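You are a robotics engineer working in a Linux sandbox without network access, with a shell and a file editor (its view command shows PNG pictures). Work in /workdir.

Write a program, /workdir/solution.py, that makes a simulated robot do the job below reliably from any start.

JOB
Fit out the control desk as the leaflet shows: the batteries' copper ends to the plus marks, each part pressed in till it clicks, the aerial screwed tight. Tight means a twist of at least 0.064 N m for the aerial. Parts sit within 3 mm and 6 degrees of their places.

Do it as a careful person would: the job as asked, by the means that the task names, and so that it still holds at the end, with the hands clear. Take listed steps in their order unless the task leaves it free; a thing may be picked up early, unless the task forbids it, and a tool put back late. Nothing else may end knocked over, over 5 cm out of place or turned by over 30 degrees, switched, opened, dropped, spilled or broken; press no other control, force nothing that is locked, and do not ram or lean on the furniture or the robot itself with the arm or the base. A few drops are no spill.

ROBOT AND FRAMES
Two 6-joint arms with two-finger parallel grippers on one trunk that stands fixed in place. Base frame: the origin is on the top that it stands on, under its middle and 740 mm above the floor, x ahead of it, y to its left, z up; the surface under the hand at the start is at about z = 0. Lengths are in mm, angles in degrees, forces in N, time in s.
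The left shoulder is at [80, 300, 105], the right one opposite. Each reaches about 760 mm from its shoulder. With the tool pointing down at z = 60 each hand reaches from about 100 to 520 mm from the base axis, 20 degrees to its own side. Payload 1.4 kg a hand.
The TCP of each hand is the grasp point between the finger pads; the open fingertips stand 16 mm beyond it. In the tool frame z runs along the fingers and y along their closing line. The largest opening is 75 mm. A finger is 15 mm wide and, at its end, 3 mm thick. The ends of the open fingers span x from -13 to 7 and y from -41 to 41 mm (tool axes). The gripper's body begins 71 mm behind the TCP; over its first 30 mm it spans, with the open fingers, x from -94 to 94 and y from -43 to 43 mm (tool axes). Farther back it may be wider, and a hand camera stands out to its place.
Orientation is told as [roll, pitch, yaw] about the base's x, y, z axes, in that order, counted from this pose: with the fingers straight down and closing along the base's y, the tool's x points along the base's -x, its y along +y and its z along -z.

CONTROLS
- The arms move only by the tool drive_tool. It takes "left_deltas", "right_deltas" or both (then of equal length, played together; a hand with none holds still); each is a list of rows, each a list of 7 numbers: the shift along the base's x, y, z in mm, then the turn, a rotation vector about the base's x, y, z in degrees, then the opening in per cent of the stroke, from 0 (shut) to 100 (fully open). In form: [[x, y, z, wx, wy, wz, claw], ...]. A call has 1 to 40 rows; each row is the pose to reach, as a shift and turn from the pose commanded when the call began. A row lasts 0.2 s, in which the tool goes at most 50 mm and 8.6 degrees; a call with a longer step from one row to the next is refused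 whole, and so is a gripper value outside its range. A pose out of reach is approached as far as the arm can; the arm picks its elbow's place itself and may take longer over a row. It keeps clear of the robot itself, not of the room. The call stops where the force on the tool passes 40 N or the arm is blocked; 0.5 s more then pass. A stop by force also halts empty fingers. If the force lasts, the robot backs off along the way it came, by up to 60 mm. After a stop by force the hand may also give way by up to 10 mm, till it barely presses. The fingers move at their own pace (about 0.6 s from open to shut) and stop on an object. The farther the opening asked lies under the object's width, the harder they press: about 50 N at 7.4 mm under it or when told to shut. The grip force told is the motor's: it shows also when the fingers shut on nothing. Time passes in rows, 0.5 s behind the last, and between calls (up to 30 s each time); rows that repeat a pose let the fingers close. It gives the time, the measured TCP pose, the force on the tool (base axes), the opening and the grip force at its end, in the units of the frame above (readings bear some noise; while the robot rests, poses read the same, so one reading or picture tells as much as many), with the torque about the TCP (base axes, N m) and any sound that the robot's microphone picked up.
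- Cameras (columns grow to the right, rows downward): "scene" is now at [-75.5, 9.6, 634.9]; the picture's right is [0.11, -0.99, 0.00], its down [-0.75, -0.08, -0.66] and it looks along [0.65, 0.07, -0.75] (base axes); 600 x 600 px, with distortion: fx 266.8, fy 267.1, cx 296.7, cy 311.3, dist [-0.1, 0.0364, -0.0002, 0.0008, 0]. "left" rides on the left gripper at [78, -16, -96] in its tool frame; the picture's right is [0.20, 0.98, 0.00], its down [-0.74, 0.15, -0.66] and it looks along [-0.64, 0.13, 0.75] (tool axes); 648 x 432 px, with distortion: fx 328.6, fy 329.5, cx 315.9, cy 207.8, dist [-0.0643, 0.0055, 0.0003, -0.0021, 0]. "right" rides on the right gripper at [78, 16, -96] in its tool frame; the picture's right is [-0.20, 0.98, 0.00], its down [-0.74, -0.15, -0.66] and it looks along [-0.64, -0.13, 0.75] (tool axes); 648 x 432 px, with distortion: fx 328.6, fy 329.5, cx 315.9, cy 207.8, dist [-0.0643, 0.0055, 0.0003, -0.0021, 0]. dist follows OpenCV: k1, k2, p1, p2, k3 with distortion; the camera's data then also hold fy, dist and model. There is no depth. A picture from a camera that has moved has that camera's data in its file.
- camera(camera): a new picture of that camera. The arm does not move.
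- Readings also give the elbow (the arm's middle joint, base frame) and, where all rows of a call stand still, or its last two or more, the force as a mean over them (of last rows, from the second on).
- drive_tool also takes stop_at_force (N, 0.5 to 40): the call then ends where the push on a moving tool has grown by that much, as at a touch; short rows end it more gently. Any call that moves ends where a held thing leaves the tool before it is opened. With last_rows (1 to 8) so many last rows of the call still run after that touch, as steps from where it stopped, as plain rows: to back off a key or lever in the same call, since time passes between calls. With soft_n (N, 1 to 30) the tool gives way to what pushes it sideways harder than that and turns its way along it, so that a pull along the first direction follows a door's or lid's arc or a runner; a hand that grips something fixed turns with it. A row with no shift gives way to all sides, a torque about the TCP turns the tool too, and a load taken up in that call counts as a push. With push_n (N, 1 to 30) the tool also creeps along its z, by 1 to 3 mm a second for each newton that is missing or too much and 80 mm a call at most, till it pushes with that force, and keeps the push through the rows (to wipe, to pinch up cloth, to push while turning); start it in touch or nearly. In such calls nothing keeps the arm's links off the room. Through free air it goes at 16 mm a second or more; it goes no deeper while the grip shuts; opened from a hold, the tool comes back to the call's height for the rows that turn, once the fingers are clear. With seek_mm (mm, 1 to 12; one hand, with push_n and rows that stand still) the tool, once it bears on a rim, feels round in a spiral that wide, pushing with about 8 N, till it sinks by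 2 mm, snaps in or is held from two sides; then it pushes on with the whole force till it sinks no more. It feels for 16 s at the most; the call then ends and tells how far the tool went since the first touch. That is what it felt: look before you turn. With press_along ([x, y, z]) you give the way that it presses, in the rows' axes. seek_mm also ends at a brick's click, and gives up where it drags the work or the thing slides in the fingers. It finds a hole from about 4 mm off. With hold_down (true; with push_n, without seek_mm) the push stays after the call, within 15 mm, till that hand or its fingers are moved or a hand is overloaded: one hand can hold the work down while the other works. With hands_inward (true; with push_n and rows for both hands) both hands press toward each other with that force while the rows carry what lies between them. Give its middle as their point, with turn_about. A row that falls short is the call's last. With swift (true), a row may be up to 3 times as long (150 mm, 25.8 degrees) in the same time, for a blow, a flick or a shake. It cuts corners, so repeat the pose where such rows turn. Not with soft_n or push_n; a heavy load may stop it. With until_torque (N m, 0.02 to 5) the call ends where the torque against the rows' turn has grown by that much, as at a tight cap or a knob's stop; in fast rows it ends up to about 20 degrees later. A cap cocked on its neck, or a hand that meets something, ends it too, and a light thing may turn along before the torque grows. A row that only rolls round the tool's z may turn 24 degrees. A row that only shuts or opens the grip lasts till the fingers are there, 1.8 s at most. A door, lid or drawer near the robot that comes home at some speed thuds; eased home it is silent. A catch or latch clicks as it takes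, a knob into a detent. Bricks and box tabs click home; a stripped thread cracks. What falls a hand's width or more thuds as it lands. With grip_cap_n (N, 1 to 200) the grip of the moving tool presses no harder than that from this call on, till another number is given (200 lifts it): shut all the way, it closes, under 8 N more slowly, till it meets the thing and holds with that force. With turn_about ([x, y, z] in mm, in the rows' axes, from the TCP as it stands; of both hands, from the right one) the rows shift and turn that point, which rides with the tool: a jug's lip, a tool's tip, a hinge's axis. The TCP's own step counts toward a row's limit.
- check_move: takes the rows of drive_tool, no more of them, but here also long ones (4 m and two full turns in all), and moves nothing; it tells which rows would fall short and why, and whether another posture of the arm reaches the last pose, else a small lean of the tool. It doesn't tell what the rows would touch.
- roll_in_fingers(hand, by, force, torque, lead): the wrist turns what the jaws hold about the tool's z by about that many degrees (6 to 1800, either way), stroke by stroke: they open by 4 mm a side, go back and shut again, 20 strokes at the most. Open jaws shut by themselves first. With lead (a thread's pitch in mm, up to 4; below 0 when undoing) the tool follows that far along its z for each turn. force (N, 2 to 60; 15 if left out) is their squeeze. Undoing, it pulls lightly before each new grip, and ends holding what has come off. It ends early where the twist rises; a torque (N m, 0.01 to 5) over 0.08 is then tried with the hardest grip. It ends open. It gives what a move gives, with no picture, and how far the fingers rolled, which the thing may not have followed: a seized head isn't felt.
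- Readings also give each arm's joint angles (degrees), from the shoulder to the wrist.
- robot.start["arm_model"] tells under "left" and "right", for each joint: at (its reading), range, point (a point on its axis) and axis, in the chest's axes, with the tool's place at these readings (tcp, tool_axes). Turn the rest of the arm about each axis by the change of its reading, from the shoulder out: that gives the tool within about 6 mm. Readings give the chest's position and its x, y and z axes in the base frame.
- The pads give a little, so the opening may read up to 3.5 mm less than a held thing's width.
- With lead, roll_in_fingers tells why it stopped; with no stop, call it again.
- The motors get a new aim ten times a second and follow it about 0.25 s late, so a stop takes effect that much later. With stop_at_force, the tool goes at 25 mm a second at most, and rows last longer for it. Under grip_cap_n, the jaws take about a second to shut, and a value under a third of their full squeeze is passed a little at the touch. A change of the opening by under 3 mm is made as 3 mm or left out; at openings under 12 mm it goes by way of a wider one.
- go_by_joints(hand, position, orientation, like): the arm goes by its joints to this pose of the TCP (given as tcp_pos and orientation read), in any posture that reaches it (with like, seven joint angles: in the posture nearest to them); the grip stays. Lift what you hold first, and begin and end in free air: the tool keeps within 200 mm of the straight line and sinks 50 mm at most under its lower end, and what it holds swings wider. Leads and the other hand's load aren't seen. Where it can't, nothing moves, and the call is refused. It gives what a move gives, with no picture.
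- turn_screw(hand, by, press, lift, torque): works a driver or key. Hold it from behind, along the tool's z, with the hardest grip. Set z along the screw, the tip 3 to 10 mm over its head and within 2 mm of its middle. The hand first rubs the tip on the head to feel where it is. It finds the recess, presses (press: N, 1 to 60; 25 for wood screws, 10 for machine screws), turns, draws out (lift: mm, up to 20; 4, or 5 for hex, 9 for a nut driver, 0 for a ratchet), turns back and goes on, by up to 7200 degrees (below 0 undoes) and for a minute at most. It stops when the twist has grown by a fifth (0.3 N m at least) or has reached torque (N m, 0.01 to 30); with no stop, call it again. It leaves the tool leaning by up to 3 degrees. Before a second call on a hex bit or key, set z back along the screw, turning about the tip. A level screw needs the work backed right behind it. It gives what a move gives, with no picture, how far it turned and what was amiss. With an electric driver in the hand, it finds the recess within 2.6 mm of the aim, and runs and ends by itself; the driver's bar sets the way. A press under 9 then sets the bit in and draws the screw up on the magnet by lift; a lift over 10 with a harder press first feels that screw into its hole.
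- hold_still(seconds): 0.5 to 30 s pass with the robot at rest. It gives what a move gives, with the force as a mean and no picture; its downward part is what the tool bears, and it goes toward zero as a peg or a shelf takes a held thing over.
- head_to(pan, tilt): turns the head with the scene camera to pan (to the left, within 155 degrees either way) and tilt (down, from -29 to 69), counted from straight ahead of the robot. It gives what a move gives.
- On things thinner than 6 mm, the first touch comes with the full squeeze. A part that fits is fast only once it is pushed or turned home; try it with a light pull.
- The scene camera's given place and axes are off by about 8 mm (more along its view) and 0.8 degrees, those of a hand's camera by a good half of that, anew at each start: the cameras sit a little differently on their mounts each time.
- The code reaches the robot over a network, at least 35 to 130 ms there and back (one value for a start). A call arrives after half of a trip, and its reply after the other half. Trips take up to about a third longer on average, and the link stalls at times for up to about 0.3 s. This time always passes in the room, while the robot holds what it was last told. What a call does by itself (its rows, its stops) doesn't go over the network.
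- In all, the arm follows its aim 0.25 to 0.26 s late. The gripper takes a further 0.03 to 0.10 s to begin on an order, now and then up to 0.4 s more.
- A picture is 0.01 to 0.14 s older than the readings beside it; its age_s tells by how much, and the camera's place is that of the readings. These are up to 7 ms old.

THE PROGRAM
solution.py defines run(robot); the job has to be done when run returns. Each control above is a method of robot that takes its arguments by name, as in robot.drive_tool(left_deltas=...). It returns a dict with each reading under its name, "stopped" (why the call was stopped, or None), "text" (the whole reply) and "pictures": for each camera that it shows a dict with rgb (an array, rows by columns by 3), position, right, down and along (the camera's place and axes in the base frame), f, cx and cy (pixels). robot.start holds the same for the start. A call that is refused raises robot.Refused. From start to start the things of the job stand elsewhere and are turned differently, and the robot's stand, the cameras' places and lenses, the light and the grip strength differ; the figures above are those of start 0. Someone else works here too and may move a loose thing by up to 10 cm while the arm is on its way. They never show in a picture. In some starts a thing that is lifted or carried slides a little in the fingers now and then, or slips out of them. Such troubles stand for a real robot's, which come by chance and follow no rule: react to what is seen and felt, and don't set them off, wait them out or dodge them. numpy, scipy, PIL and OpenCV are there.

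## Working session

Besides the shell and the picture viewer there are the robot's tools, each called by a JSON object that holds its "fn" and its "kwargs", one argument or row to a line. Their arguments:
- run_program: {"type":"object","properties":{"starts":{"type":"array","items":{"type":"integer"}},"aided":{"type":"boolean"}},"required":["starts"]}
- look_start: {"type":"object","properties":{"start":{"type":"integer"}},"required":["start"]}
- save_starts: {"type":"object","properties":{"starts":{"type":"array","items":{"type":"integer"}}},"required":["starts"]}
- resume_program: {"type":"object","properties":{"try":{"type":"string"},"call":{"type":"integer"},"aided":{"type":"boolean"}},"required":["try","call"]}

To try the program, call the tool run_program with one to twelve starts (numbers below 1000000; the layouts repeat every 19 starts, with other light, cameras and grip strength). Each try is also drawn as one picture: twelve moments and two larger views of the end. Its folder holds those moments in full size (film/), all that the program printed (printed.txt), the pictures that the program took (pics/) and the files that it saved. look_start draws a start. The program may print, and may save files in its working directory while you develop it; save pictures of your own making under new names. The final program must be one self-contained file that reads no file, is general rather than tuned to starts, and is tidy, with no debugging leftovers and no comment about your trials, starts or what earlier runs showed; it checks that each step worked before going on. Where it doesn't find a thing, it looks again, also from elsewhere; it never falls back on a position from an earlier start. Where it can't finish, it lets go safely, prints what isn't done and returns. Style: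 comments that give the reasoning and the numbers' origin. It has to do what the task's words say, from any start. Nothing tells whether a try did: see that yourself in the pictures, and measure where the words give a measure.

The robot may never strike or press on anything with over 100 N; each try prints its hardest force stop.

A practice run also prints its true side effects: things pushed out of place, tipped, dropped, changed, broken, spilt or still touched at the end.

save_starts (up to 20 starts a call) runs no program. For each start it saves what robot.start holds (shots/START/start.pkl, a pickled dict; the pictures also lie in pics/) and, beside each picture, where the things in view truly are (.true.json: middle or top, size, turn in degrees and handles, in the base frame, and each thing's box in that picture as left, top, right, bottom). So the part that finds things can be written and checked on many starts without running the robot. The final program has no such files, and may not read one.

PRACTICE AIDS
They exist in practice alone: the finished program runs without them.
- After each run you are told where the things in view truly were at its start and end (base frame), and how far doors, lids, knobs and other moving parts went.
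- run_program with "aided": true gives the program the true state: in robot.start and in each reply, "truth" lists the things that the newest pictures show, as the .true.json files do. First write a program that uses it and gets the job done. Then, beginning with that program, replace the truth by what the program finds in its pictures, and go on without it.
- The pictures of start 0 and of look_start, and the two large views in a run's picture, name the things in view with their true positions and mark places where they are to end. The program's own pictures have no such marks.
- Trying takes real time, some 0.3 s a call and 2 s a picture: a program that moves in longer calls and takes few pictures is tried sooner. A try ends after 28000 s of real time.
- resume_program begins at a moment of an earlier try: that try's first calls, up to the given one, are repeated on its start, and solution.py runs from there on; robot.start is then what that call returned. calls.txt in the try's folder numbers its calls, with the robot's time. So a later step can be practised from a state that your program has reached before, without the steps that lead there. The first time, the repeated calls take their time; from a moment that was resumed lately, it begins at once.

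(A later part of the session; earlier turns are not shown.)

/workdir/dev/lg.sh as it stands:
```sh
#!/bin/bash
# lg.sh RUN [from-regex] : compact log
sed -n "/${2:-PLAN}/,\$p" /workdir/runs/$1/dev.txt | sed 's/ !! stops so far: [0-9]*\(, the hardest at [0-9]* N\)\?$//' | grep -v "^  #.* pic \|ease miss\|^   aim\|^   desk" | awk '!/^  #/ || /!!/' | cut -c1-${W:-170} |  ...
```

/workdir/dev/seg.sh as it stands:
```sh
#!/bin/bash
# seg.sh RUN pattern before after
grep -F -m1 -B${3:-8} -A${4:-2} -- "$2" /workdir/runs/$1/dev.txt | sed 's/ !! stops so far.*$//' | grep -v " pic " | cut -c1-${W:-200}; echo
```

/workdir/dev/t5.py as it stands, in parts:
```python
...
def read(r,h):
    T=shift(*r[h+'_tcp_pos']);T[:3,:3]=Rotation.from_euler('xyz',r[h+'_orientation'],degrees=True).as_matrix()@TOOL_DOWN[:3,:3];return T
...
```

```bash
cd /workdir && W=330 dev/seg.sh 018_start48 "#536 drive" 8 12; W=330 dev/seg.sh 018_start56 "SETBACK the joystick module doesn't click" 24 14 | cut -c1-260
```

```text
   load [ 0.5  0.   0.1  0.   0.7 -0. ] support 0.65 w 30.0
   touch [ 0.8 -0.1  9.8 -0.  -0.4  0. ] of 14 z 74.18
   chance 0.95
  #531 drive r 4r [-13.  -10.9 -22.6  -3.2   4.4  -0.    0. ] t 742.1 [305.4 133.6  70.7] [  -0.8   10.9 -177.7] [2.4 2.9 5.3] 30.0
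  #532 drive r 4r [-15.9 -14.6 -28.4  -3.7   5.   -0.3   0. ] t 743.5 [304.4 133.5  65.1] [  -1.2   10.2 -177.6] [ 1.2  2.1 11.2] 30.0
  #533 drive r 4r [-14.7 -14.4 -23.5  -3.2   4.4  -0.5   0. ] t 744.9 [303.  133.1  63.7] [  -1.6   10.2 -177.5] [ 2.6  2.6 17.6] 30.0
  #534 drive r 4r [-14.9 -14.7 -17.2  -3.3   4.3  -0.8   0. ] t 746.4 [301.8 131.6  61.2] [  -1.5    9.8 -177.4] [ 2.6  3.5 22.1] 30.0
  #535 drive r 4r [-15.4 -15.6 -16.1  -3.3   4.2  -1.    0. ] t 747.8 [300.9 130.9  55.7] [  -1.6    9.2 -177.4] [ 1.8  2.2 26.1] 30.0
  #536 drive r 4r [-16.  -17.  -16.7  -3.3   4.2  -1.2   0. ] t 749.3 [307.7 133.9  68.5] [  -3.3   11.9 -177.9] [1.7 3.7 1.9] 30.0
  #537 drive r 4r [ 1.   0.2 -0.  -2.8 -0.1 -0.7  0. ] t 750.8 [306.9 135.   68. ] [  -0.9   10.9 -177.8] [ 0.5 -1.7  2.3] 30.0
  #538 drive r 4r [ 0.   0.  -0.5  0.  -0.  -0.   0. ] t 752.2 [306.8 135.1  68. ] [  -0.9   10.9 -177.8] [ 0.2 -0.4  2.1] 30.0
  #539 drive r 3r [-1.9  1.  10.2  0.4  1.   0.3  0. ] t 753.4 [306.5 134.5  68.1] [  -0.4   10.3 -177.7] [-0.7 -4.8 -3.1] 30.0
   aim [-0.4  0.1 -1.2]
  #540 drive r 2r [ 0.5 -0.1 10.   0.3 -0.4 -0.   0. ] t 754.5 [306.5 135.1  69.5] [  -0.2    9.8 -177.7] [ 1.7  2.5 -3.1] 30.0
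  #541 drive r 3r [ 0.8 -0.5 15.9  0.6 -1.1 -0.   0. ] t 755.8 [303.7 133.   70.1] [   0.8    9.2 -176.8] [ 0.6 -2.3 -8. ] 30.0
    ease miss [ 3.7  1.4 17.8  1.8 -1.9 -0.7]
   desk [-0.2 -1.   0.4  0.9  0.1  0.4] 0.63 28.37
SETBACK the desk isn't where it was
  #543 drive l 1r [ 1.3  0.9  0.6  0.1  0.2  0.3 68.9] t 757.0 [285.7 404.5 410.2] [  0.3 -59.7  24.9] [-0.3  1.3 -4.6] 52.3
  #544 drive r 1r [ -4.4  -1.4 -34.   -2.7   3.1   0.7   0. ] t 757.9 [303.  133.6  68. ] [   0.9    8.8 -176.7] [-2.  -7.  -1.6] 30.0

   load [0. 0. 0. 0. 0. 0.] support 0.74 w 30.0
  #495 drive r 1r [-0.   0.9 -3.9  0.  -0.1  0.2  0. ] t 652.2 [296.2  38.1  88.4] [  2.2 -21.   86.5] [3.2 3.4 1.5] 30.0
  #496 drive r 1r [-0.5  0.5 -4.6  0.  -0.2  0.3  0. ] t 653.0 [295.6  38.1  82.2] [  2.1 -20.9  86.8] [0.2 1.1 0.1] 30.0
  #497 drive r 1r [-0.1  1.1 -2.9  0.1 -0.2  0.3  0. ] t 653.9 [294.8  37.4  79.9] [  2.1 -20.7  87. ] [ 0.8 -0.3  0.3] 30.0
    ease miss [ 0.6  1.9 -0.3  0.4 -0.3  0.1]
  #498 drive r 1r [ 0.   0.  -2.5  0.   0.   0.   0. ] t 654.7 [294.7  37.5  79. ] [  2.  -20.7  87. ] [0.3 0.  1.6] 30.0
  #499 drive r 1r [ 0.   0.  -2.5  0.   0.   0.   0. ] t 655.5 [294.8  37.3  77.9] [  2.  -20.7  87. ] [2.1 0.7 4.3] 30.0
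  #500 drive r 1r [ 0.   0.  -2.5  0.   0.   0.   0. ] t 656.4 [294.6  37.5  75.4] [  2.  -20.7  87.1] [0.2 0.2 3.1] 30.0
  #501 drive r 1r [ 0.   0.  -2.5  0.   0.   0.   0. ] t 657.2 [294.7  37.8  74.4] [  2.  -20.7  87.1] [2.5 1.7 5.8] 30.0
  #502 drive r 1r [ 0.   0.  -2.5  0.   0.   0.   0. ] t 658.0 [294.7  37.8  74.1] [  1.9 -20.8  87.1] [1.9 2.1 5.5] 30.0
  #503 drive r 4r [ -6.2 -10.4 -16.7  -2.9   1.7  -0.1   0. ] t 659.5 [294.   36.9  73. ] [  1.2 -21.2  87.6] [-0.7 -1.5  9.2] 30.0
   desk [-5.2  0.  -2.   0.5  0.2  1.9] 0.95 31.41
   load [0. 0. 0. 0. 0. 0.] support 0.76 w 30.0
   touch [-0.   0.5  5.1  0.2 -0.7  0. ] of 14 z 67.2
   chance 0.67
  #505 drive r 4r [ -9.1 -15.2 -17.5  -4.1   2.3  -0.1   0. ] t 661.5 [293.9  35.9  70.3] [  0.9 -21.2  87.7] [ 1.1  0.4 15.3] 30.0
  #506 drive r 4r [-11.2 -18.3 -19.2  -4.7   2.7  -0.1   0. ] t 662.9 [292.8  34.4  66.6] [  1.1 -20.9  87.7] [ 0.5  2.4 21.2] 30.0
  #507 drive r 4r [-10.4 -16.9 -16.2  -4.1   2.3  -0.    0. ] t 664.4 [290.7  32.8  63.4] [  1.3 -20.6  87.7] [ 0.9  2.  26.1] 30.0
  #508 drive r 4r [-10.8 -17.4 -13.8  -4.1   2.3   0.    0. ] t 665.8 [290.3  32.6  59.5] [  1.4 -20.5  87.7] [ 3.3  4.6 33.7] 30.0
  #509 drive r 8r [ 45.1  73.8  59.7  18.8 -10.7   0.3   0. ] t 668.1 [294.2  36.8  69.7] [  0.5 -22.   87.9] [-3.1 -3.5  9.1] 30.0
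  #510 drive r 4r [ 2.5  4.2 15.3  1.2 -0.7  0.1  0. ] t 669.5 [294.1  37.4  70.3] [  1.  -21.2  87.8] [ 0.  -2.2  5.4] 30.0
  #511 drive r 4r [ 0.   0.   0.6  0.   0.  -0.   0. ] t 670.9 [294.1  37.4  70.3] [  1.  -21.2  87.8] [-1.2 -1.5  4.7] 30.0
  #512 drive r 5r [-5.5 -8.5 14.9 -1.9  1.   0.2  0. ] t 672.6 [294.4  36.7  71.4] [  1.2 -20.8  87.7] [-0.7 -0.6 -3.7] 30.0
SETBACK the joystick module doesn't click home
  #513 drive l 1r [  1.5  -0.2  -1.8  -0.2   0.6   0.2 100. ] t 673.4 [285.5 404.1 409.7] [  0.6 -59.6  24.6] [0.1 0.7 0.4] 75.0
  #514 drive r 1r [  0.4  -0.6 -13.8  -0.4   0.2  -0.    0. ] t 674.3 [294.2  37.3  70.5] [  1.3 -20.9  87.7] [1.4 1.7 6. ] 30.0
  #515 drive r 5r [-0.4  0.3 34.1  0.1  0.1  0.   0. ] t 675.9 [290.9  34.   77.4] [  3.1 -18.5  87.7] [-1.8 -3.  -9.2] 30.0
  #516 drive r 6r [-105.  -133.1  -27.    -0.8    3.1  -29.3    0. ] t 678.2 [212.4 -72.   77.5] [  1.8 -25.5  64.1] [6.  3.7 4.9] 30.0
   load [ 0.3  0.1 -0.5 -0.2 -1.4  0.1] support 0.4 w 30.0
  #518 drive r 6r [-22.7 -22.8 -26.7  -5.8   5.5  -5.8   0. ] t 680.8 [209.2 -73.   76. ] [  1.6 -27.4  62.9] [ 5.9  1.5 14.3] 30.2
  #519 drive r 1r [ 0.   0.  -2.5  0.   0.   0.   0. ] t 681.7 [208.2 -74.2  74.4] [  1.6 -27.1  62.9] [ 5.   1.4 18.5] 30.2
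  #520 drive r 1r [ 0.   0.  -2.5  0.   0.   0.   0. ] t 682.5 [208.1 -74.3  74.1] [  1.6 -27.1  62.8] [ 4.7  1.1 19.5] 30.2
   down [21.5 24.9 29.8  6.9 -6.   4.5]
  #521 drive r 2r [18.4 20.5 28.3  7.  -6.5  4.4  0. ] t 683.5 [210.5 -73.   78.4] [  0.9 -28.5  63.2] [8.2 7.3 2.4] 30.2
  #522 drive r 1r [ 0.   0.   0.   0.   0.   0.  52.9] t 684.6 [199.8 -85.   71.2] [  3.5 -25.   57.5] [ 2.6 -0.2 -1.1] 40.3
  #523 drive r 7r [-11.7 -19.4  51.2   0.   -0.   -0.   52.9] t 686.6 [ 169.8 -124.3  111.6] [  5.1 -18.5  56.1] [-0.3  1.  -1.4] 40.3
```

```bash
cd /workdir && grep -h "#536 drive" runs/018_start48/dev.txt | cut -c130-500; cat > dev/t40.py <<'E'
# press statistics: per press the forces read and whether it snapped
import sys,glob,re,os,numpy as np
def vec(s): return np.array(s.split(),float)
for r in sorted(sum([glob.glob(f'/workdir/runs/{a}*') for a in sys.argv[2:]],[])):
    L=open(r+'/dev.txt').read().split('\n');kind=None
    for i,l in enumerate(L):
        if l.startswith('PLAN'): kind=l[5:l.index('[')].strip();hold=l[l.index(']')+1:].split()[:2]
        if l.startswith('   touch'): touch=l;it=i
        if l.startswith('   chance') and re.match(sys.argv[1],kind):
            rows=[];snap=None
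            for m in L[i+1:i+16]:
                if ' check ' in m: continue
                if not m.startswith('  #') or ' pic ' in m: break
                v=re.findall(r'\[([^\]]*)\]',m)
                if len(v)<4: break
                rows.append((vec(v[1])[2],vec(v[3])[2],vec(v[0])[2]))
                if 'heard' in m and snap is None: snap=len(rows)
                if rows[-1][2]>5: break
            if len(rows)>1:
                z0=vec(re.findall(r'\[([^\]]*)\]',[x for x in L[:it] if ' drive ' in x][-1])[1])[2]
                t=vec(re.findall(r'\[([^\]]*)\]',touch)[0])
                print(os.path.basename(r)[4:].replace('start',''),kind[:7],hold[0][0]+hold[1],t,'F',[round(x[1]) for x in rows[:-1]],'snap',snap,'sank %.1f'%(z0-rows[-1][0]))
E
python3 dev/t40.py joy 018 016
```

```text
.0 !! stops so far: 1 stopped in row 4 (right hand): the arm was blocked (hand on something outside); the commanded pose is now the measured one
19 joystic l0 [ 0.2 -0.1  9.3 -0.2 -0.2 -0.3] F [8, 14] snap 2 sank 9.2
19 joystic r0 [-0.4 -1.1  9.6 -1.2  0.5  0.1] F [8, 12] snap 2 sank 8.8
20 joystic r0 [-0.1 -1.   9.  -1.2  0.3 -0. ] F [8, 16] snap 2 sank 8.9
20 joystic l0 [ 0.2  0.2 10.3 -0.2  0.1  0.1] F [6, 12] snap 2 sank 10.6
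22 joystic l0 [ 0.6  0.3  9.  -0.  -0.2  0.2] F [6, 14] snap 2 sank 8.6
22 joystic r0 [ 1.2 -0.3  8.5 -0.3  0.1 -0. ] F [8, 14, 20, 23, 30] snap 5 sank 9.2
23 joystic l0 [ 0.1  0.2  9.4 -0.5 -0.3 -0.1] F [8, 12] snap 2 sank 8.1
23 joystic r0 [-0.4 -1.4 10.5 -1.   0.4  0. ] F [6, 14] snap 2 sank 9.8
27 joystic r0 [-0.5 -0.   6.1  0.2  0.7 -0.1] F [9, 12] snap 2 sank 5.3
27 joystic l1 [-0.8 -0.5  9.2 -0.8  0.3  0.3] F [7, 14] snap 2 sank 9.0
31 joystic l0 [ 0.3 -0.1  9.9 -0.1  0.3  0.1] F [5, 8, 18] snap 3 sank 9.7
31 joystic r0 [ 0.1 -0.9 10.  -0.6 -0.3  0.2] F [7, 11] snap 2 sank 9.2
40 joystic l0 [ 0.3  0.2  5.2 -0.3 -0.3 -0. ] F [10, 12] snap 2 sank 4.9
40 joystic r2 [ 0.   0.1  9.6  0.2 -0.3  0.3] F [8, 13] snap 2 sank 8.7
43 joystic r0 [-0.2 -0.1  8.9  0.2  1.  -0.1] F [9, 14] snap 2 sank 8.2
43 joystic r0 [-0.4  0.6  9.6  0.7  0.7 -0. ] F [8, 15] snap 2 sank 9.0
44 joystic r1 [ 0.1 -0.3  9.6  0.1 -0.4  0.2] F [10, 15] snap 2 sank 8.4
44 joystic r0 [-0.  -1.3  9.9 -1.1 -0.1  0. ] F [8, 14] snap 2 sank 8.7
45 joystic l0 [ 0.   0.3  9.8 -0.2 -0.6  0. ] F [6, 11] snap 2 sank 8.9
45 joystic l0 [-0.1 -0.4  8.9 -0.3 -0.3 -0.3] F [6, 13, 0, 1, 0] snap None sank 7.1
45 joystic l0 [-0.1 -0.4  8.8  0.3  0.4  0.2] F [9, 15] snap 2 sank 7.7
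47 joystic r1 [ 0.1  0.2  9.5  0.5 -0.3  0.2] F [8, 12, 17] snap 3 sank 8.5
47 joystic r0 [-0.5 -1.   9.3 -0.8  0.2  0. ] F [7, 13] snap 2 sank 8.4
48 joystic r2 [ 0.8 -0.1  9.8 -0.  -0.4  0. ] F [5, 11, 18, 22, 26, 2, 2, 2] snap None sank 7.9
51 joystic l0 [-0.2  1.  10.3  0.7  0.  -0.3] F [7, 12] snap 2 sank 9.4
51 joystic r0 [ 0.1 -0.5 10.3  0.   0.2 -0. ] F [6, 14] snap 2 sank 9.3
53 joystic l0 [ 0.4 -0.1  8.8 -0.3 -0.1 -0. ] F [7, 13] snap 2 sank 8.7
53 joystic l1 [ 0.   0.  10.2 -0.8 -0.1 -0.1] F [5, 11, 18, 24, 29, 34] snap None sank 7.6
53 joystic l1 [ 0.1 -0.   9.3  0.4  0.3 -0. ] F [7, 12, -1, 1, 0] snap None sank 6.3
53 joystic l2 [-0.2 -0.5  9.4 -0.4  0.9  0.1] F [5, 13] snap 2 sank 9.2
54 joystic l0 [ 0.6  0.6 10.1  0.7 -0.9 -0.2] F [7, 15, 18] snap 3 sank 9.5
54 joystic l0 [-0.7 -0.5  9.7 -0.4  1.1 -0. ] F [6, 14, 21] snap 3 sank 8.7
55 joystic r0 [ 0.5 -0.1  9.8  0.1 -0.3  0.3] F [6, 14, 21, 27, 33, 2, 3, 3] snap None sank 7.3
55 joystic r0 [-1.7 -1.6 13.8  0.3  2.   0. ] F [16, 22, 26, 32, 2, 3, 7] snap None sank -0.4
55 joystic r0 [ 0.6 -0.   4.6  0.2 -0.6 -0.1] F [15, 20, 28, 34] snap None sank 4.0
55 joystic r0 [-0.6 -0.4  8.5 -0.4  0.9 -0.5] F [6, 15, 22, 27, 35] snap None sank 5.5
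55 joystic r0 [-0.3 -0.6  9.  -0.9  0.5  0.1] F [7, 14, 23, 27, 32, 4, 7, 6] snap None sank 3.9
55 joystic r0 [ 1.7  0.9 13.3  0.   0.1 -0.1] F [17, 23, 26, 34] snap None sank 0.4
55 joystic r0 [-1.2  0.5  5.6  0.2  0.8 -0.7] F [16, 22, 26, 32, 6, 3, 5, 5] snap 5 sank -38.9
55 joystic l0 [ 0.2  0.2  9.7 -0.2 -0.  -0.2] F [8, 12] snap 2 sank 9.1
56 joystic r1 [-0.1  0.2  8.7  0.4 -0.3  0.3] F [8, 15, 20, 26, 29, 36] snap None sank 7.6
56 joystic r1 [-0.   0.4  9.5  0.4 -0.2 -0.4] F [6, 12, 19, 26, 30, 5, 3, 3] snap None sank 7.7
56 joystic r1 [-0.   0.5  5.1  0.2 -0.7  0. ] F [15, 21, 26, 34] snap None sank 3.3
```

```bash
cd /workdir && python3 dev/t40.py 'radio|trim|arm|battery c' 018 | grep -v "snap [123] " ; python3 dev/t40.py 'battery$' 018 | grep -v "snap [123] "; for k in 'battery$' 'battery c' radio trim arm; do echo $k; python3 dev/t40.py "$k" 018 016 | grep -o "snap [0-9N]" | sort | uniq -c | tr '\n' ' '; echo; done
```

```text
40 battery r3 [ 1.   0.   1.   0.9 -0.7  0.1] F [9, 15, 19, 24] snap 4 sank 1.1
44 arming  r8 [ 3.  -1.2 14.3 -1.  -0.7 -0.3] F [11, 17, 22, 28, 2, 2, 7] snap None sank 0.4
47 arming  r7 [ 2.4  1.6  5.3  0.8 -0.8 -0.2] F [7] snap None sank 0.3
47 arming  r7 [ 1.1  0.1 10.1  0.1 -0.2 -0.6] F [8] snap None sank 2.6
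47 arming  r7 [ 2.6  0.9  5.1  0.6 -0.3 -0.4] F [8] snap None sank 1.1
47 arming  r7 [ 0.7 -0.1  5.4 -1.9  0.2 -0.9] F [9, 3, 1, -1] snap None sank -1.7
48 radio m l1 [-0.7 -0.2  9.3 -0.2 -0.1 -0.1] F [6, 13, 19, 23, 26] snap 5 sank 9.2
53 arming  r8 [ 0.3  1.5 11.9  2.8  1.4 -0.3] F [10, 16, 22, 24, 27, 1, 2, 5] snap None sank 24.1
56 arming  r7 [-0.4 -0.   5.5  0.4 -0.9  0.8] F [7, 6, 0, -1] snap None sank -2.8
45 battery l5 [ 0.8  0.9  2.2 -0.5  1.4 -0.1] F [8, 13, 17, 22] snap 4 sank 6.8
battery$
     26 snap 1      45 snap 2       1 snap 4 
battery c
      1 snap 1      13 snap 2       2 snap 3       1 snap 4       1 snap 5 
radio
      1 snap 1       9 snap 2       7 snap 3       1 snap 5       2 snap N 
trim
     11 snap 2       7 snap 3 
arm
      4 snap 1      12 snap 2       8 snap N 
```

```bash
cd /workdir && grep -h "PLAN\|SETBACK" runs/018_start49/dev.txt | cut -c1-110 | sed 's/joystick module/joy/' | tail -42
```

```text
PLAN battery [357.7 342.   15.9] left 0 5.62 False
PLAN battery [312.2 345.   15.8] left 0 8.27 False
PLAN battery [269.1 389.4  15.8] left 5 35.38 False
SETBACK the battery can't be fitted as it lies in the fingers
PLAN battery [249.1 215.7  15.9] left 6 19.04 False
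PLAN battery [196.7 302.9  15.8] left 6 75.26 False
SETBACK the arm can't get that close to itself
PLAN battery [196.7 302.9  15.8] left 15 89.81 True
SETBACK the arm can't get that close to itself
PLAN battery [196.7 302.9  15.8] left 15 91.5 True
SETBACK the arm can't get that close to itself
PLAN battery [196.7 302.9  15.8] left 15 94.72 True
SETBACK the arm can't get that close to itself
PLAN battery [196.7 302.9  15.8] left 9 102.14 False
SETBACK the battery can't be fitted as it lies in the fingers
PLAN battery [270.4 198.4  15.8] left 6 47.33 False
PLAN battery cover [402.7 -87.1  23.1] right 2 11.84 False
PLAN radio module [ 301.3 -125.8   26.2] right 1 13.87 False
PLAN trim knob [218.5 -52.   18.5] left 2 5.03 False
PLAN arming plug [ 251.3 -107.3   17.7] left 22 138.41 True
PLAN arming plug [424.8 285.3  17.8] left 8 40.33 False
SETBACK the arming plug doesn't click home
PLAN arming plug [430.5 302.   18. ] left 8 52.69 False
SETBACK the arming plug can't be fitted as it lies in the fingers
PLAN arming plug [432.7 297.1  17.9] left 8 65.98 False
PLAN joy [317.9 283.9  24.8] left 5 109.54 True
SETBACK the arm can't get that close to itself
PLAN joy [385.6 271.   25.9] left 5 113.56 True
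PLAN joy [384.9 271.9  25.9] left 5 113.08 True
PLAN joy [388.7 270.4  26.1] left 5 114.07 True
PLAN joy [385.7 270.3  24.7] left 5 115.41 True
PLAN joy [386.4 270.5  26. ] left 5 113.41 True
PLAN joy [385.3 271.2  26.5] left 5 113.17 True
PLAN joy [384.7 270.9  24.7] left 5 115.21 True
PLAN joy [386.  268.3  26. ] left 5 112.7 True
PLAN joy [386.  270.2  26.4] left 5 112.29 True
PLAN joy [385.7 270.2  24.7] left 5 116.45 True
PLAN joy [387.4 269.9  25.9] left 5 113.47 True
PLAN joy [387.9 271.4  26.4] left 5 112.95 True
PLAN joy [401.  285.4  24.7] left 5 118.26 True
PLAN joy [403.2 284.6  25.9] left 5 113.71 True
PLAN joy [385.8 270.5  24.7] left 5 118.19 True
```

```bash
cd /workdir && dev/lg.sh 018_start49 "PLAN joy" | head -36;  dev/lg.sh 018_start49 "PLAN arm" | sed -n 1,60p | cut -c1-130
```

```text
PLAN joystick module [317.9 283.9  24.8] left 5 109.54 True
   hover joystick module [316.2 282.8  26.1] moved [2.3 2.8] cost 7.99 score 0.89 rise -5.25
   load [-2.3  0.4 -3.  -0.4 -2.7  0.3] support 0.8 w 30.2
  #620 check l 26r [ -16.5  -35.7  -27.3   55.  -108.3 -131.2    0. ] t None !! left hand would fall short: row 25, 26 (row 25: joint 6 at its end (1 is at the shoulder);
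SETBACK the arm can't get that close to itself
   load [0. 0. 0. 0. 0. 0.] support 0.86 w 30.2
   down [-0.7 -0.6 -0.8 -0.2 -0.5 -0.5]
    found joystick module [385.6 271.   22.5] up [-0.  1.  0.] 0.71 ['joystick module']
PLAN joystick module [385.6 271.   25.9] left 5 113.56 True
   hover joystick module [384.4 271.1  26.7] moved [1.3 1.8] cost 7.08 score 0.71 rise -3.53
   load [-1.9  0.3 -0.9 -0.2 -3.4 -0.5] support 0.86 w 30.2
   load [0. 0. 0. 0. 0. 0.] support 0.85 w 30.2
   down [-0.8 -0.8 -0.8 -0.1 -0.2 -0.6]
    found joystick module [384.9 271.9  21.9] up [-0.   1.   0.1] 0.71 ['joystick module']
PLAN joystick module [384.9 271.9  25.9] left 5 113.08 True
   hover joystick module [383.5 272.4  26.8] moved [1.5 1.8] cost 7.06 score 0.71 rise -3.75
   load [-2.5  0.3 -0.9 -0.2 -4.  -0.4] support 0.83 w 30.2
   load [0. 0. 0. 0. 0. 0.] support 0.84 w 30.2
   down [ 3.  -1.3 -1.  -0.2 -1.3 -0. ]
    found joystick module [388.7 270.4  21.7] up [0.  1.  0.1] 0.73 ['joystick module']
PLAN joystick module [388.7 270.4  26.1] left 5 114.07 True
   hover joystick module [388.2 270.8  27.3] moved [1.2 2.9] cost 6.96 score 0.73 rise -5.22
   load [-3.3  0.3 -2.9 -0.3 -5.7  0.1] support 0.79 w 30.2
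   load [0. 0. 0. 0. 0. 0.] support 0.79 w 30.2
   down [ 2.6 -0.3 -0.8 -0.1 -0.7  0.1]
    found joystick module [385.7 270.3  24.1] up [-0.  1.  0.] 0.86 ['joystick module']
PLAN joystick module [385.7 270.3  24.7] left 5 115.41 True
   hover joystick module [386.9 270.6  25.9] moved [1.8 2.8] cost 7.43 score 0.86 rise -3.37
   load [-0.4  0.3 -1.1 -0.7 -2.3  0.2] support 0.84 w 30.2
   load [0. 0. 0. 0. 0. 0.] support 0.84 w 30.2
   down [ 3.   0.2 -0.7  0.1 -1.3  0.2]
    found joystick module [386.4 270.5  22.4] up [-0.   1.   0.1] 0.71 ['joystick module']
PLAN joystick module [386.4 270.5  26. ] left 5 113.41 True
   hover joystick module [386.8 270.7  27.2] moved [1.1 2.7] cost 7.01 score 0.71 rise -4.95
   load [-2.6  0.2 -2.7 -0.1 -5.2  0.1] support 0.83 w 30.2
   load [0. 0. 0. 0. 0. 0.] support 0.82 w 30.2
PLAN arming plug [ 251.3 -107.3   17.7] left 22 138.41 True
   hover arming plug [ 251.  -107.2   17.7] moved [0.4 0.2] cost 18.42 score 0.62 rise -0.41
   load [-0.6  0.2 -1.3  0.   6.8  0.3] support 0.79 w 34.5
   load [0. 0. 0. 0. 0. 0.] support 0.74 w 34.5
   down [ 0.  -0.6 -3.1  0.  -0.1 -0. ]
    found arming plug [424.8 285.3  15. ] up [ 0.  1. -0.] 0.93 ['arming plug']
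PLAN arming plug [424.8 285.3  17.8] left 8 40.33 False
   hover arming plug [424.8 284.4  17.8] moved [0.6 0.6] cost 29.82 score 0.93 rise -0.28
   load [ 1.7  0.1  2.5 -0.3  4.3 -0.4] support 0.67 w 16.5
   load [0. 0. 0. 0. 0. 0.] support 0.67 w 16.5
   load [0. 0. 0. 0. 0. 0.] support 0.62 w 16.5
   load [ 5.  -0.   7.  -0.  14.2 -0. ] support 0.64 w 16.5
   touch [ -1.6  -8.2   9.7 -13.3   2.7  -0.2] of 13 z 83.78
   chance 0.0
   load [ -5.    0.   -7.    0.  -14.2   0. ] support 0.68 w 16.5
   load [ 5.  -0.   7.  -0.  14.2 -0. ] support 0.72 w 16.5
   load [ -5.    0.   -7.    0.  -14.2   0. ] support 0.74 w 16.5
   load [ 5.5 -0.   7.4 -0.  15.3 -0. ] support 0.64 w 16.5
   touch [ -1.7  -8.8   7.2 -16.1   3.3   0.6] of 13 z 79.75
   chance 0.0
   load [ -5.5   0.   -7.4   0.  -15.3   0. ] support 0.72 w 16.5
   load [ 5.5 -0.   7.4 -0.  15.3 -0. ] support 0.72 w 16.5
   load [ -5.5   0.   -7.4   0.  -15.3   0. ] support 0.67 w 16.5
   load [ 5.5 -0.   7.4 -0.  15.3 -0. ] support 0.65 w 16.5
   touch [ -1.7  -9.1   7.4 -14.5   2.7   0. ] of 13 z 81.43
   chance 0.0
   load [ -5.5   0.   -7.4   0.  -15.3   0. ] support 0.71 w 16.5
   load [ 5.5 -0.   7.4 -0.  15.3 -0. ] support 0.67 w 16.5
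   load [ -5.5   0.   -7.4   0.  -15.3   0. ] support 0.65 w 16.5
   load [ 5.5 -0.   7.4 -0.  15.3 -0. ] support 0.59 w 16.5
   touch [ -1.8  -9.1   7.1 -15.1   3.1   0.1] of 13 z 80.67
   chance 0.0
   load [ -5.5   0.   -7.4   0.  -15.3   0. ] support 0.71 w 16.5
   load [ 5.5 -0.   7.4 -0.  15.3 -0. ] support 0.68 w 16.5
   load [ -5.5   0.   -7.4   0.  -15.3   0. ] support 0.66 w 16.5
   load [ 5.5 -0.   7.4 -0.  15.3 -0. ] support 0.61 w 16.5
   touch [ -1.7  -9.2   7.2 -15.    2.8   0.2] of 13 z 81.12
   chance 0.0
   load [ -5.5   0.   -7.4   0.  -15.3   0. ] support 0.65 w 16.5
   load [ 5.5 -0.   7.4 -0.  15.3 -0. ] support 0.66 w 16.5
   load [ -5.5   0.   -7.4   0.  -15.3   0. ] support 0.71 w 16.5
   load [ 5.5 -0.   7.4 -0.  15.3 -0. ] support 0.64 w 16.5
   touch [ -1.7  -8.9   7.2 -15.9   3.5   0.9] of 13 z 79.79
   chance 0.0
   load [ -5.5   0.   -7.4   0.  -15.3   0. ] support 0.65 w 16.5
   load [ 5.5 -0.   7.4 -0.  15.3 -0. ] support 0.64 w 16.5
   load [ 1.9 -0.   1.7  0.   4.2  0. ] support 0.71 w 16.5
   load [ -7.8   0.1  -9.1   0.  -20.4   0. ] support 0.65 w 16.5
   touch [ 1.5 10.1 15.7 19.7 -4.8  0.1] of 13 z 88.93
   chance 0.0
SETBACK the arming plug doesn't click home
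   load [ 5.4 -0.   7.  -0.  15.1 -0. ] support 0.62 w 16.5
   down [-0.5 -0.4  3.8 -0.   0.  -0.1]
    doubt joystick module [465.7 170.2  24.8] 0.38 0.51
    found arming plug [430.5 302.   15.6] up [-0.  1. -0.] 0.89 ['arming plug']
PLAN arming plug [430.5 302.   18. ] left 8 52.69 False
    found joystick module [464.6 169.4  22.9] up [ 0.  1. -0.] 0.76 ['joystick module']
   hover arming plug [429.4 297.6  17.9] moved [4.7 0.3] cost 30.72 score 0.89 rise -0.57
   load [ 0.4  0.2  0.4 -0.2  0.4 -0.2] support 0.61 w 16.5
   load [0. 0. 0. 0. 0. 0.] support 0.63 w 16.5
```

```bash
cd /workdir/dev && cat t32.py; grep -n "pic \|touch" ../runs/018_start49/dev.txt | grep -B1 touch | grep -B1 "of 13" | grep pic | head -4
```

```text
# t32.py RUN:n,n : line-up overlays (part green, seat pose magenta, desk cyan)
from data import *
ims=[]
for spec in sys.argv[1:]:
    run,ns=spec.split(':');ns=list(map(int,ns.split(',')))
    for t,k in records(run,['lineup']):
        v=k['view']
        if v.n in ns:
            kind=K[k['kind']];cover_hand(v,k['tool'],k['width']);v.blockers=[(DESK_BODY,k['desk'])];_,px,_,_=v.edges_of(kind.shape,k['pose']);v.blockers=[]
            o=DeskOutline();o.bay_covered=kind is not BATTERY and kind is not COVER;_,pd,_,_=v.edges_of(o,k['desk'])
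            ex=np.concatenate([Edges.circle((*AERIAL_STUD,11),3,'any',12).points,Edges.circle((*KEY_HOLE,0),4.3,'any',16).points,Edges.circle((*TRIM_SHAFT,14),3,'any',12).points])
            ims.append(crop(v,apply(k['pose'],[(0,0,8) if kind is not BATTERY else (0,0,0)])[0],50 if kind is not BATTERY else 80,4 if kind is not BATTERY else 2.5,[(px,(0,255,0)),(pd,(255,255,0)),(v.project(apply(k['desk'],ex)),(255,0,255))],f'{run[4:]} {v.n}'))
sheet(ims,4)
607:  #394 pic 74 left
644:  #416 pic 78 left
677:  #434 pic 82 left
710:  #452 pic 86 left
```

```bash
cd /workdir/dev && python3 t32.py 018_start49:72,73,74,75,76,77,78,82
```

```text
(no output)
```

View /workdir/v/a.png

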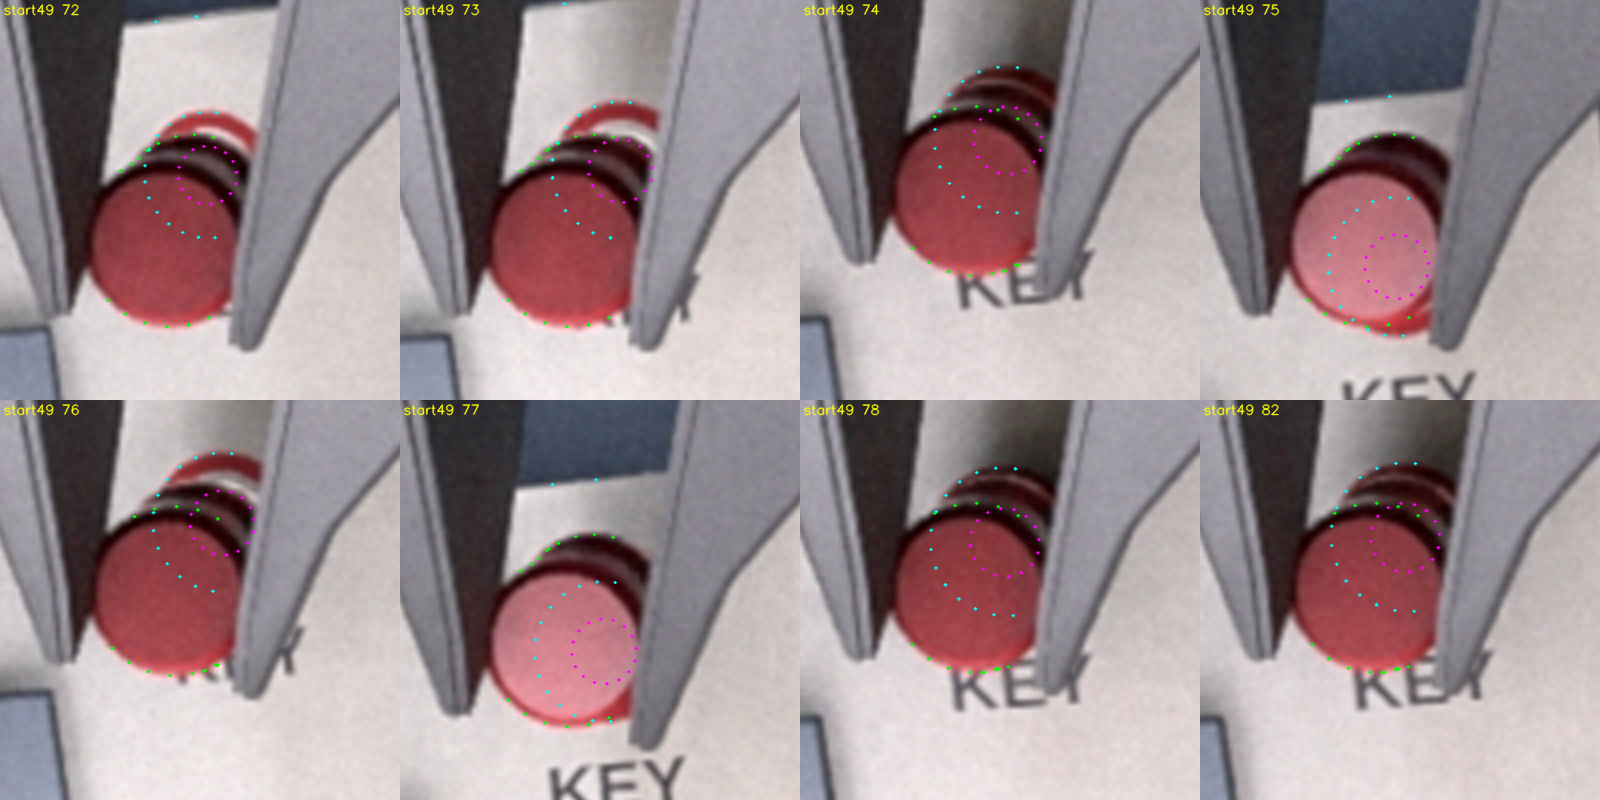

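```bash
cd /workdir && for s in 44 53 56 47; do echo == $s; dev/lg.sh 018_start$s "PLAN arm" | sed '/PLAN joy/,$d' | grep -v "load \[0. 0. 0. 0. 0. 0.\]\|found\|hover\|down\|doubt" | sed 's/support//; s/^ *//; s/drive.*!!//' | cut -c1-100 | paste -sd'|' | sed 's/|PLAN/\nPLAN/g; s/|chance/ c/g; s/  */ /g' ; done
```

```text
== 44
PLAN arming plug [ 212.7 -293. 18. ] right 12 110.16 True|#259 check r 11r [-124.6 -252.6 -50.5 1.6 14.3 -15.7 46.3] t None !! every row is in reach|load [ 0.4 -0.5 -0.8 -0. 0.9 -0.5] 0.56 w 16.3
PLAN arming plug [ 401.2 -223.2 18. ] right 8 41.37 False|load [-0.1 -0. 0.4 0.3 2.8 0.3] 0.6 w 16.7|load [ -2.5 -0. -6.1 0. -11.2 0. ] 0.73 w 16.7|load [ 2.5 0. 6.1 -0. 11.2 -0. ] 0.51 w 16.7|load [ 4.6 0. 8.5 0. 15.1 0. ] 0.65 w 16.7|load [ -4.6 -0. -8.5 -0. -15.1 -0. ] 0.69 w 16.7|load [-2.5 0. -2.6 0. -7. 0. ] 0.79 w 16.7|touch [ 2.2 -4.2 12.4 -7.2 -2.4 0.2] of 13 z 84.86 c 0.0|load [ 7. -0. 11.1 -0. 22.1 -0. ] 0.57 w 16.7|load [ -4.6 -0. -8.5 -0. -15.1 -0. ] 0.63 w 16.7|load [ 4.6 0. 8.5 0. 15.1 0. ] 0.64 w 16.7|load [ -4.6 -0. -8.5 -0. -15.1 -0. ] 0.63 w 16.7|touch [ 1.3 -7.8 18.4 -14.6 -3.6 -0. ] of 13 z 89.72 c 0.0|load [ 4.6 0. 8.5 0. 15.1 0. ] 0.72 w 16.7|load [ -4.6 -0. -8.5 -0. -15.1 -0. ] 0.58 w 16.7|load [ 4.6 0. 8.5 0. 15.1 0. ] 0.61 w 16.7|load [ 0.1 0. -0. 0. -0.3 0. ] 0.62 w 16.7|touch [ 3. -1.2 14.3 -1. -0.7 -0.3] of 13 z 89.92 c 0.01|#353 stops so far: 1 stopped in row 4 (r|load [ -4.7 -0. -8.5 -0. -14.8 -0. ] 0.64 w 16.7|load [ 4.6 0. 8.5 0. 15.1 0. ] 0.62 w 16.7|load [ -4.6 -0. -8.5 -0. -15.1 -0. ] 0.69 w 16.7|#371 heard: snap stops so far: 1|load [ 4.6 0. 8.5 0. 15.1 0. ] 0.6 w 16.7|touch [-1.5 8.8 2.7 15.5 3.9 -0.4] of 13 z 74.73 c 0.0|seated [-0.3 -0.2 -1.8 0.4 -0.8 -0. ] 0.9 0.53
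== 53
PLAN arming plug [ 230.2 -223.5 17.8] right 22 121.39 True|load [ 0.1 -0.4 0.2 0.1 -7. -0. ] 0.62 w 34.3
PLAN arming plug [ 380.3 -158.8 17.9] right 8 40.77 False|load [0.3 0. 0.5 0.2 0.6 0.3] 0.79 w 16.6|load [-2.3 0. -3. -0. -7.3 -0. ] 0.55 w 16.6|touch [ 2. -4.1 10.4 -7.4 -3.4 0.2] of 13 z 82.43 c 0.0|load [ 9.6 0. 12. 0. 27.6 0. ] 0.65 w 16.6|load [ -7.3 -0. -9.1 -0. -20.3 -0. ] 0.58 w 16.6|load [ 7.3 0. 9.1 0. 20.3 0. ] 0.6 w 16.6|load [ -7.3 -0. -9.1 -0. -20.3 -0. ] 0.7 w 16.6|touch [ 1.6 -9.1 16.3 -18.6 -8.3 0.1] of 13 z 87.61 c 0.0|load [ 7.3 0. 9.1 0. 20.3 0. ] 0.61 w 16.6|load [ -7.3 -0. -9.1 -0. -20.3 -0. ] 0.59 w 16.6|load [ 7.3 0. 9.1 0. 20.3 0. ] 0.61 w 16.6|load [1.2 0. 2. 0. 3.2 0. ] 0.64 w 16.6|touch [ 0.3 1.5 11.9 2.8 1.4 -0.3] of 13 z 87.54 c 0.16|#394 stops so far: 1 stopped in row 4 (r|load [-7.4 -0. -1.8 -0. -2.4 -0. ] 0.09 w 16.6|load [-0.1 -0. -0. -0. -0.4 0. ] 0.04 w 16.6|SETBACK the arming plug isn't seen in the fingers
PLAN arming plug [ 186.7 -103.2 17.8] right 11 100.64 True|load [ 0. 0.5 -0.2 0. -0.2 0.3] 0.64 w 16.6
PLAN arming plug [ 375.7 -156.3 17.7] right 8 39.92 False|load [0. 0.5 0.7 0.1 1.9 0.2] 0.69 w 16.6|load [-0.1 0. -0.2 -0. -0.3 -0. ] 0.55 w 16.6|load [ 0.1 -0. 0.2 0. 0.3 0. ] 0.44 w 16.6|touch [-0.1 1.1 16.5 0.3 0.2 -0.1] of 13 z 87.78 c 0.0|load [-0.1 0. -0.2 -0. -0.3 -0. ] 0.55 w 16.6|load [ 0.1 -0. 0.2 0. 0.3 0. ] 0.5 w 16.6|touch [ 0.1 -0.8 10.6 -0.2 -0. -0.4] of 13 z 82.37 c 0.94|#498 heard: snap stops so far: 1|seated [-0.4 -0.4 1.1 0.1 0.2 0. ] 0.66 0.53
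== 56
PLAN arming plug [ 205.3 -343.2 18.1] right 7 106.67 False|#376 check r 12r [-114.2 -248.3 -62.9 -4.3 48.9 7.2 46. ] t None !! every row is in reach|load [ 1.3 -0.3 0.1 -0.4 1.2 0.5] 0.64 w 16.6|#387 check r 15r [123.1 190.6 29.5 26.6 -88.8 20.1 0. ] t None !! every row is in reach|touch [-0.4 -0. 5.5 0.4 -0.9 0.8] of 13 z 76.01 c 0.96|#406 check r 4r [-49.4 -23.9 -38. -5.7 11.6 -0.2 0. ] t None !! every row is in reach|#407 stops so far: 1 stopped in row 4|load [ 1.6 0. -2.4 -0. 3.5 0. ] 0.77 w 16.6|touch [ 0.4 0.8 3.7 -0.7 1.7 -0. ] of 13 z 74.28 c 0.95|#422 heard: snap stops so far: 1|seated [ 0.2 -0.3 0.1 0.7 0.4 -0. ] 0.82 0.53
== 47
PLAN arming plug [ 211.9 -161.2 17.9] right 11 147.54 True|#355 check r 7r [ -83.5 -157.6 -46.5 -0.5 16.3 28.9 46. ] t None !! every row is in reach|load [ 0.7 -0.1 -0.5 0. 0.1 0.4] 0.83 w 16.6
PLAN arming plug [ 397.6 -150.5 17.8] right 7 85.33 False|load [ 0.5 -0.3 3. -0.1 -0.8 0.2] 0.78 w 16.6|touch [ 0.9 1.3 11.9 0.6 -0.5 -0.2] of 13 z 84.12 c 0.03|#418 check r 4r [-16.5 -18.9 -15.9 -5.4 4.7 0.3 0. ] t None !! every row is in reach|touch [ 2.4 1.6 5.3 0.8 -0.8 -0.2] of 13 z 77.24 c 0.93|#421 check r 4r [-25.7 -29.6 -32. -7.5 6.6 0.3 0. ] t None !! every row is in reach|#423 check r 4r [-32.3 -37.6 -30. -8.5 7.5 0.3 0. ] t None !! right hand would fall short: r|SETBACK the arm can't push there|load [-1.7 0.1 2. 0. -4.8 -0. ] 0.71 w 16.6
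PLAN arming plug [ 394.2 -151.4 17.8] right 7 85.44 False|load [-0.1 0.9 1.1 -0.8 -0.3 1.2] 0.8 w 16.6|touch [ 1.1 0.1 10.1 0.1 -0.2 -0.6] of 13 z 79.54 c 0.67|#466 check r 4r [-27.4 -28.6 -34.7 -7.3 7. -0.3 0. ] t None !! every row is in reach|#468 check r 4r [-35.2 -36.4 -33.5 -8.4 8. -0.3 0. ] t None !! right hand would fall short: r|SETBACK the arm can't push there|load [-4.3 -0.1 6.7 -0. -7. 0.1] 0.69 w 16.6
PLAN arming plug [ 391.3 -166.2 17.8] right 7 85.51 False|load [-0.1 0. 1.2 -0.2 -0.1 0.2] 0.74 w 16.6|load [-0.9 -0.1 1.1 -0. -2.5 0. ] 0.59 w 16.6|touch [ 0. 2.5 12.9 1.5 -2.1 -0.1] of 13 z 82.91 c 0.0|touch [ 2.6 0.9 5.1 0.6 -0.3 -0.4] of 13 z 75.75 c 0.89|#530 check r 4r [-21.1 -25.7 -26.1 -6.5 5.7 1. 0. ] t None !! every row is in reach|#532 check r 4r [-26.1 -32.7 -26.6 -7.4 6.6 0.9 0. ] t None !! right hand would fall short: r|SETBACK the arm can't push there
PLAN arming plug [ 387.9 -164.5 17.8] right 7 85.54 False|load [ 0.3 1.1 0.2 -0.9 0.4 1.4] 0.78 w 16.6|load [ 1.1 -0. -1.6 -0. 2.7 0. ] 0.67 w 16.6|touch [ 0.7 -0.1 5.4 -1.9 0.2 -0.9] of 13 z 74.87 c 0.95|#580 check r 4r [-32.9 -30.9 -30.6 -7.6 7.5 -0.9 0. ] t None !! every row is in reach|#581 stops so far: 1 stopped in row 4 (r|load [ -3.3 -0. 4.2 -0. -10.4 0. ] 0.71 w 16.6|#601 heard: snap stops so far: 1|load [ 2.8 0. -2.7 0. 5.1 -0. ] 0.8 w 16.6|touch [-1. -1.9 -0.3 -3.9 1.4 -0.3] of 13 z 70.63 c 0.93|seated [-0. -0. -2.4 -0.4 -0.1 -0. ] 0.55 0.5
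```

```bash
cd /workdir && cat > dev/cl.sh <<'E'
#!/bin/bash
# cl.sh RUN from to : very compact log
/workdir/dev/lg.sh $1 "$2" | sed "1!{/$3/,\$d}" | grep -v "load \[0. 0. 0. 0. 0. 0.\]\|found\|hover\|down\|doubt\|every row is in" | sed 's/support//; s/^ *//; s/drive.*!!//; s/stops so far: [0-9]*//' | cut -c1-100 | paste -sd'|' | sed 's/|PLAN/\nPLAN/g; s/|chance/ c/g; s/  */ /g'
E
chmod +x dev/cl.sh; W=400 dev/cl.sh 018_start55 "PLAN radio" "PLAN trim"; grep -h -B3 "SETBACK the desk isn't" runs/018_start{44,51,53}/dev.txt | grep "desk \[\|pic" | paste - - 
```

```text
PLAN radio module [ 274.2 -229.6 22.3] right 27 107.46 True|load [-0.1 -0.1 0.6 0.6 -0.8 0.3] 0.9 w 42.2|load [-0.1 0. 0.3 -0.1 -0.8 -0. ] 0.92 w 42.2
PLAN radio module [ 297.7 -235.9 22.2] left 8 47.64 False|SETBACK there is no room to take the radio module that way
PLAN radio module [ 303.1 -253. 18. ] right 27 123.25 True|load [-0.5 -0.1 0.3 -0.1 -1.2 -0.2] 0.87 w 42.2
PLAN radio module [ 382.3 -198.4 22.2] left 8 47.95 False|load [ 0.2 -0.1 -0.6 0.9 0.1 0.7] 0.73 w 42.2|load [10.6 -0.1 8.1 -0.3 25.6 0.2] 0.45 w 42.2|load [-10.6 0.1 -8.1 0.3 -25.6 -0.2] 0.63 w 42.2|load [10.6 -0.1 8.1 -0.3 25.6 0.2] 0.43 w 42.2|load [-11. 0. -7.7 0.1 -27.1 -0.2] 0.78 w 42.2|touch [ 3.1 12.5 15.3 26.7 -5.8 -0.3] of 14 z 78.53 c 0.0|load [11. -0. 7.7 -0.1 27.1 0.2] 0.44 w 42.2|load [-11. 0. -7.7 0.1 -27.1 -0.2] 0.65 w 42.2|load [11. -0. 7.7 -0.1 27.1 0.2] 0.41 w 42.2|load [-10.1 -0.1 -8.7 0. -27.3 -0.3] 0.78 w 42.2|touch [ 3.5 12.9 17.1 27. -5.5 -0.5] of 14 z 78.88 c 0.0|load [10.1 0.1 8.7 -0. 27.3 0.3] 0.45 w 42.2|load [-11. 0. -7.7 0.1 -27.1 -0.2] 0.62 w 42.2|load [11. -0. 7.7 -0.1 27.1 0.2] 0.43 w 42.2|load [-11. 0. -7.7 0.1 -27.1 -0.2] 0.65 w 42.2|touch [ 3.7 14.4 16.4 27. -5.4 -0.3] of 14 z 79.67 c 0.0|load [11. -0.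 7.7 -0.1 27.1 0.2] 0.44 w 42.2|load [-11. 0. -7.7 0.1 -27.1 -0.2] 0.67 w 42.2|load [11. -0. 7.7 -0.1 27.1 0.2] 0.39 w 42.2|load [-11. 0. -7.7 0.1 -27.1 -0.2] 0.76 w 42.2|touch [ 3.1 12.5 15.4 26.8 -5.5 -0.5] of 14 z 78.56 c 0.0|load [11. -0. 7.7 -0.1 27.1 0.2] 0.43 w 42.2|load [-11. 0. -7.7 0.1 -27.1 -0.2] 0.63 w 42.2|load [11. -0. 7.7 -0.1 27.1 0.2] 0.4 w 42.2|load [-10.1 -0.1 -8.7 0. -27.3 -0.3] 0.69 w 42.2|touch [ 2.9 13.6 17.3 27.1 -5.5 -0.5] of 14 z 79.17 c 0.0|load [10.1 0.1 8.7 -0. 27.3 0.3] 0.45 w 42.2|load [-11. 0. -7.7 0.1 -27.1 -0.2] 0.66 w 42.2|load [11. -0. 7.7 -0.1 27.1 0.2] 0.4 w 42.2|load [-10.1 -0.1 -8.7 0. -27.3 -0.3] 0.68 w 42.2|touch [ 3.6 13.4 17.2 27.2 -5.7 -0.4] of 14 z 79.06 c 0.0|load [10.1 0.1 8.7 -0. 27.3 0.3] 0.41 w 42.2|load [-11. 0. -7.7 0.1 -27.1 -0.2] 0.65 w 42.2|load [11. -0. 7.7 -0.1 27.1 0.2] 0.42 w 42.2|load [-10.6 0.1 -8.1 0.3 -25.6 -0.2] 0.59 w 42.2|touch [ 2.8 11.1 15.2 24.8 -5.6 -0.4] of 14 z 77.84 c 0.0|SETBACK the radio module doesn't click home|load [-0.6 -0.1 0.7 -0.2 -0.3 -0.1] 0.42 w 42.2
PLAN radio module [425.8 280.6 22. ] left 5 36.79 False|load [0.7 0.3 4. 0. 4.4 0.2] 0.42 w 42.2|load [ 5.2 0.1 2.5 0.1 10. 0. ] 0.64 w 42.2|touch [ 0. -1.7 11.9 -0.2 -0.3 -0.6] of 14 z 80.47 c 0.19|touch [ 0.2 -0.7 12.3 -0.2 -0.1 -0.3] of 14 z 80.68 c 0.01|touch [ 0.2 -0.4 12.2 -0.1 -0.4 -0.3] of 14 z 80.56 c 0.0|touch [ 0.3 -0.4 12.1 -0.4 -0.8 -0.3] of 14 z 80.53 c 0.0|touch [ 0.2 0.2 12.3 -0.1 -0.5 -0.5] of 14 z 80.66 c 0.0|touch [ 0.2 -0.6 12.2 -0.2 -0.3 -0.3] of 14 z 80.46 c 0.0|touch [-0.2 -0.9 11.9 -0.1 -0.7 -0.3] of 14 z 80.73 c 0.0|SETBACK the radio module doesn't click home|load [ -7.3 -0. -3.7 -0.1 -14. -0. ] 0.63 w 42.2
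PLAN radio module [275.8 177.2 26.1] left 9 1.76 False|load [-1. 0. -0.2 -0.2 -0.2 0. ] 0.91 w 42.2|touch [-0.1 0.4 8.8 -0. -0.3 -0.1] of 14 z 75.51 c 0.94|#585 heard: snap|seated [-0. 0.1 -0. 0.2 -0. -0.2] 0.83 0.94
  #657 pic 124 left	   desk [-1.2 -1.3 -0.5 -0.2  0.3 -0.2] 1.0 27.0
  #663 pic 126 left	   desk [-0.2 -0.  -3.1 -0.5  0.3 -0.3] 0.88 28.0
  #669 pic 128 left	   desk [-1.5 -1.2 -0.5 -0.3  0.4 -0.1] 1.0 25.0
  #676 pic 130 left	   desk [-1.1 -1.5 -0.5 -0.3  0.4 -0.1] 1.0 26.0
  #748 pic 142 left	   desk [-0.8  0.1 -0.1 -0.2  0.4  0. ] 1.0 28.0
  #704 pic 137 left	   desk [-5.2  8.8 -5.5 -4.3 -3.6 -1.5] 0.78 29.76
  #775 pic 141 left	   desk [ -1.8 -15.5 -17.1  -5.5  -1.2   0. ] 0.35 25.77
```

```bash
cd /workdir/dev && awk '/PLAN radio/{n++} n==4||n==5' ../runs/018_start55/dev.txt | grep -B3 "   load" | grep -o "pic [0-9]*" | awk '{printf $2" "}'; echo; N=$(awk '/PLAN radio/{n++} n==4' ../runs/018_start55/dev.txt | grep -B3 "   load" | grep -o "pic [0-9]*" | awk '{print $2}' | head -5 | paste -sd,); M=$(awk '/PLAN radio/{n++} n==5' ../runs/018_start55/dev.txt | grep -B3 "   load" | grep -o "pic [0-9]*" | awk '{print $2}' | head -4 | paste -sd,); sed -i 's/,66,3,/,85,2.2,/' t27.py; python3 t27.py 018_start55:$N,$M
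```

```text
61 62 63 64 65 66 67 68 69 70 71 72 73 74 75 76 77 78 79 80 81 82 83 84 85 86 87 88 89 90 91 94 95 96 97 98 99 100 101 102 103 104 105 106 107 108 109 110 
```

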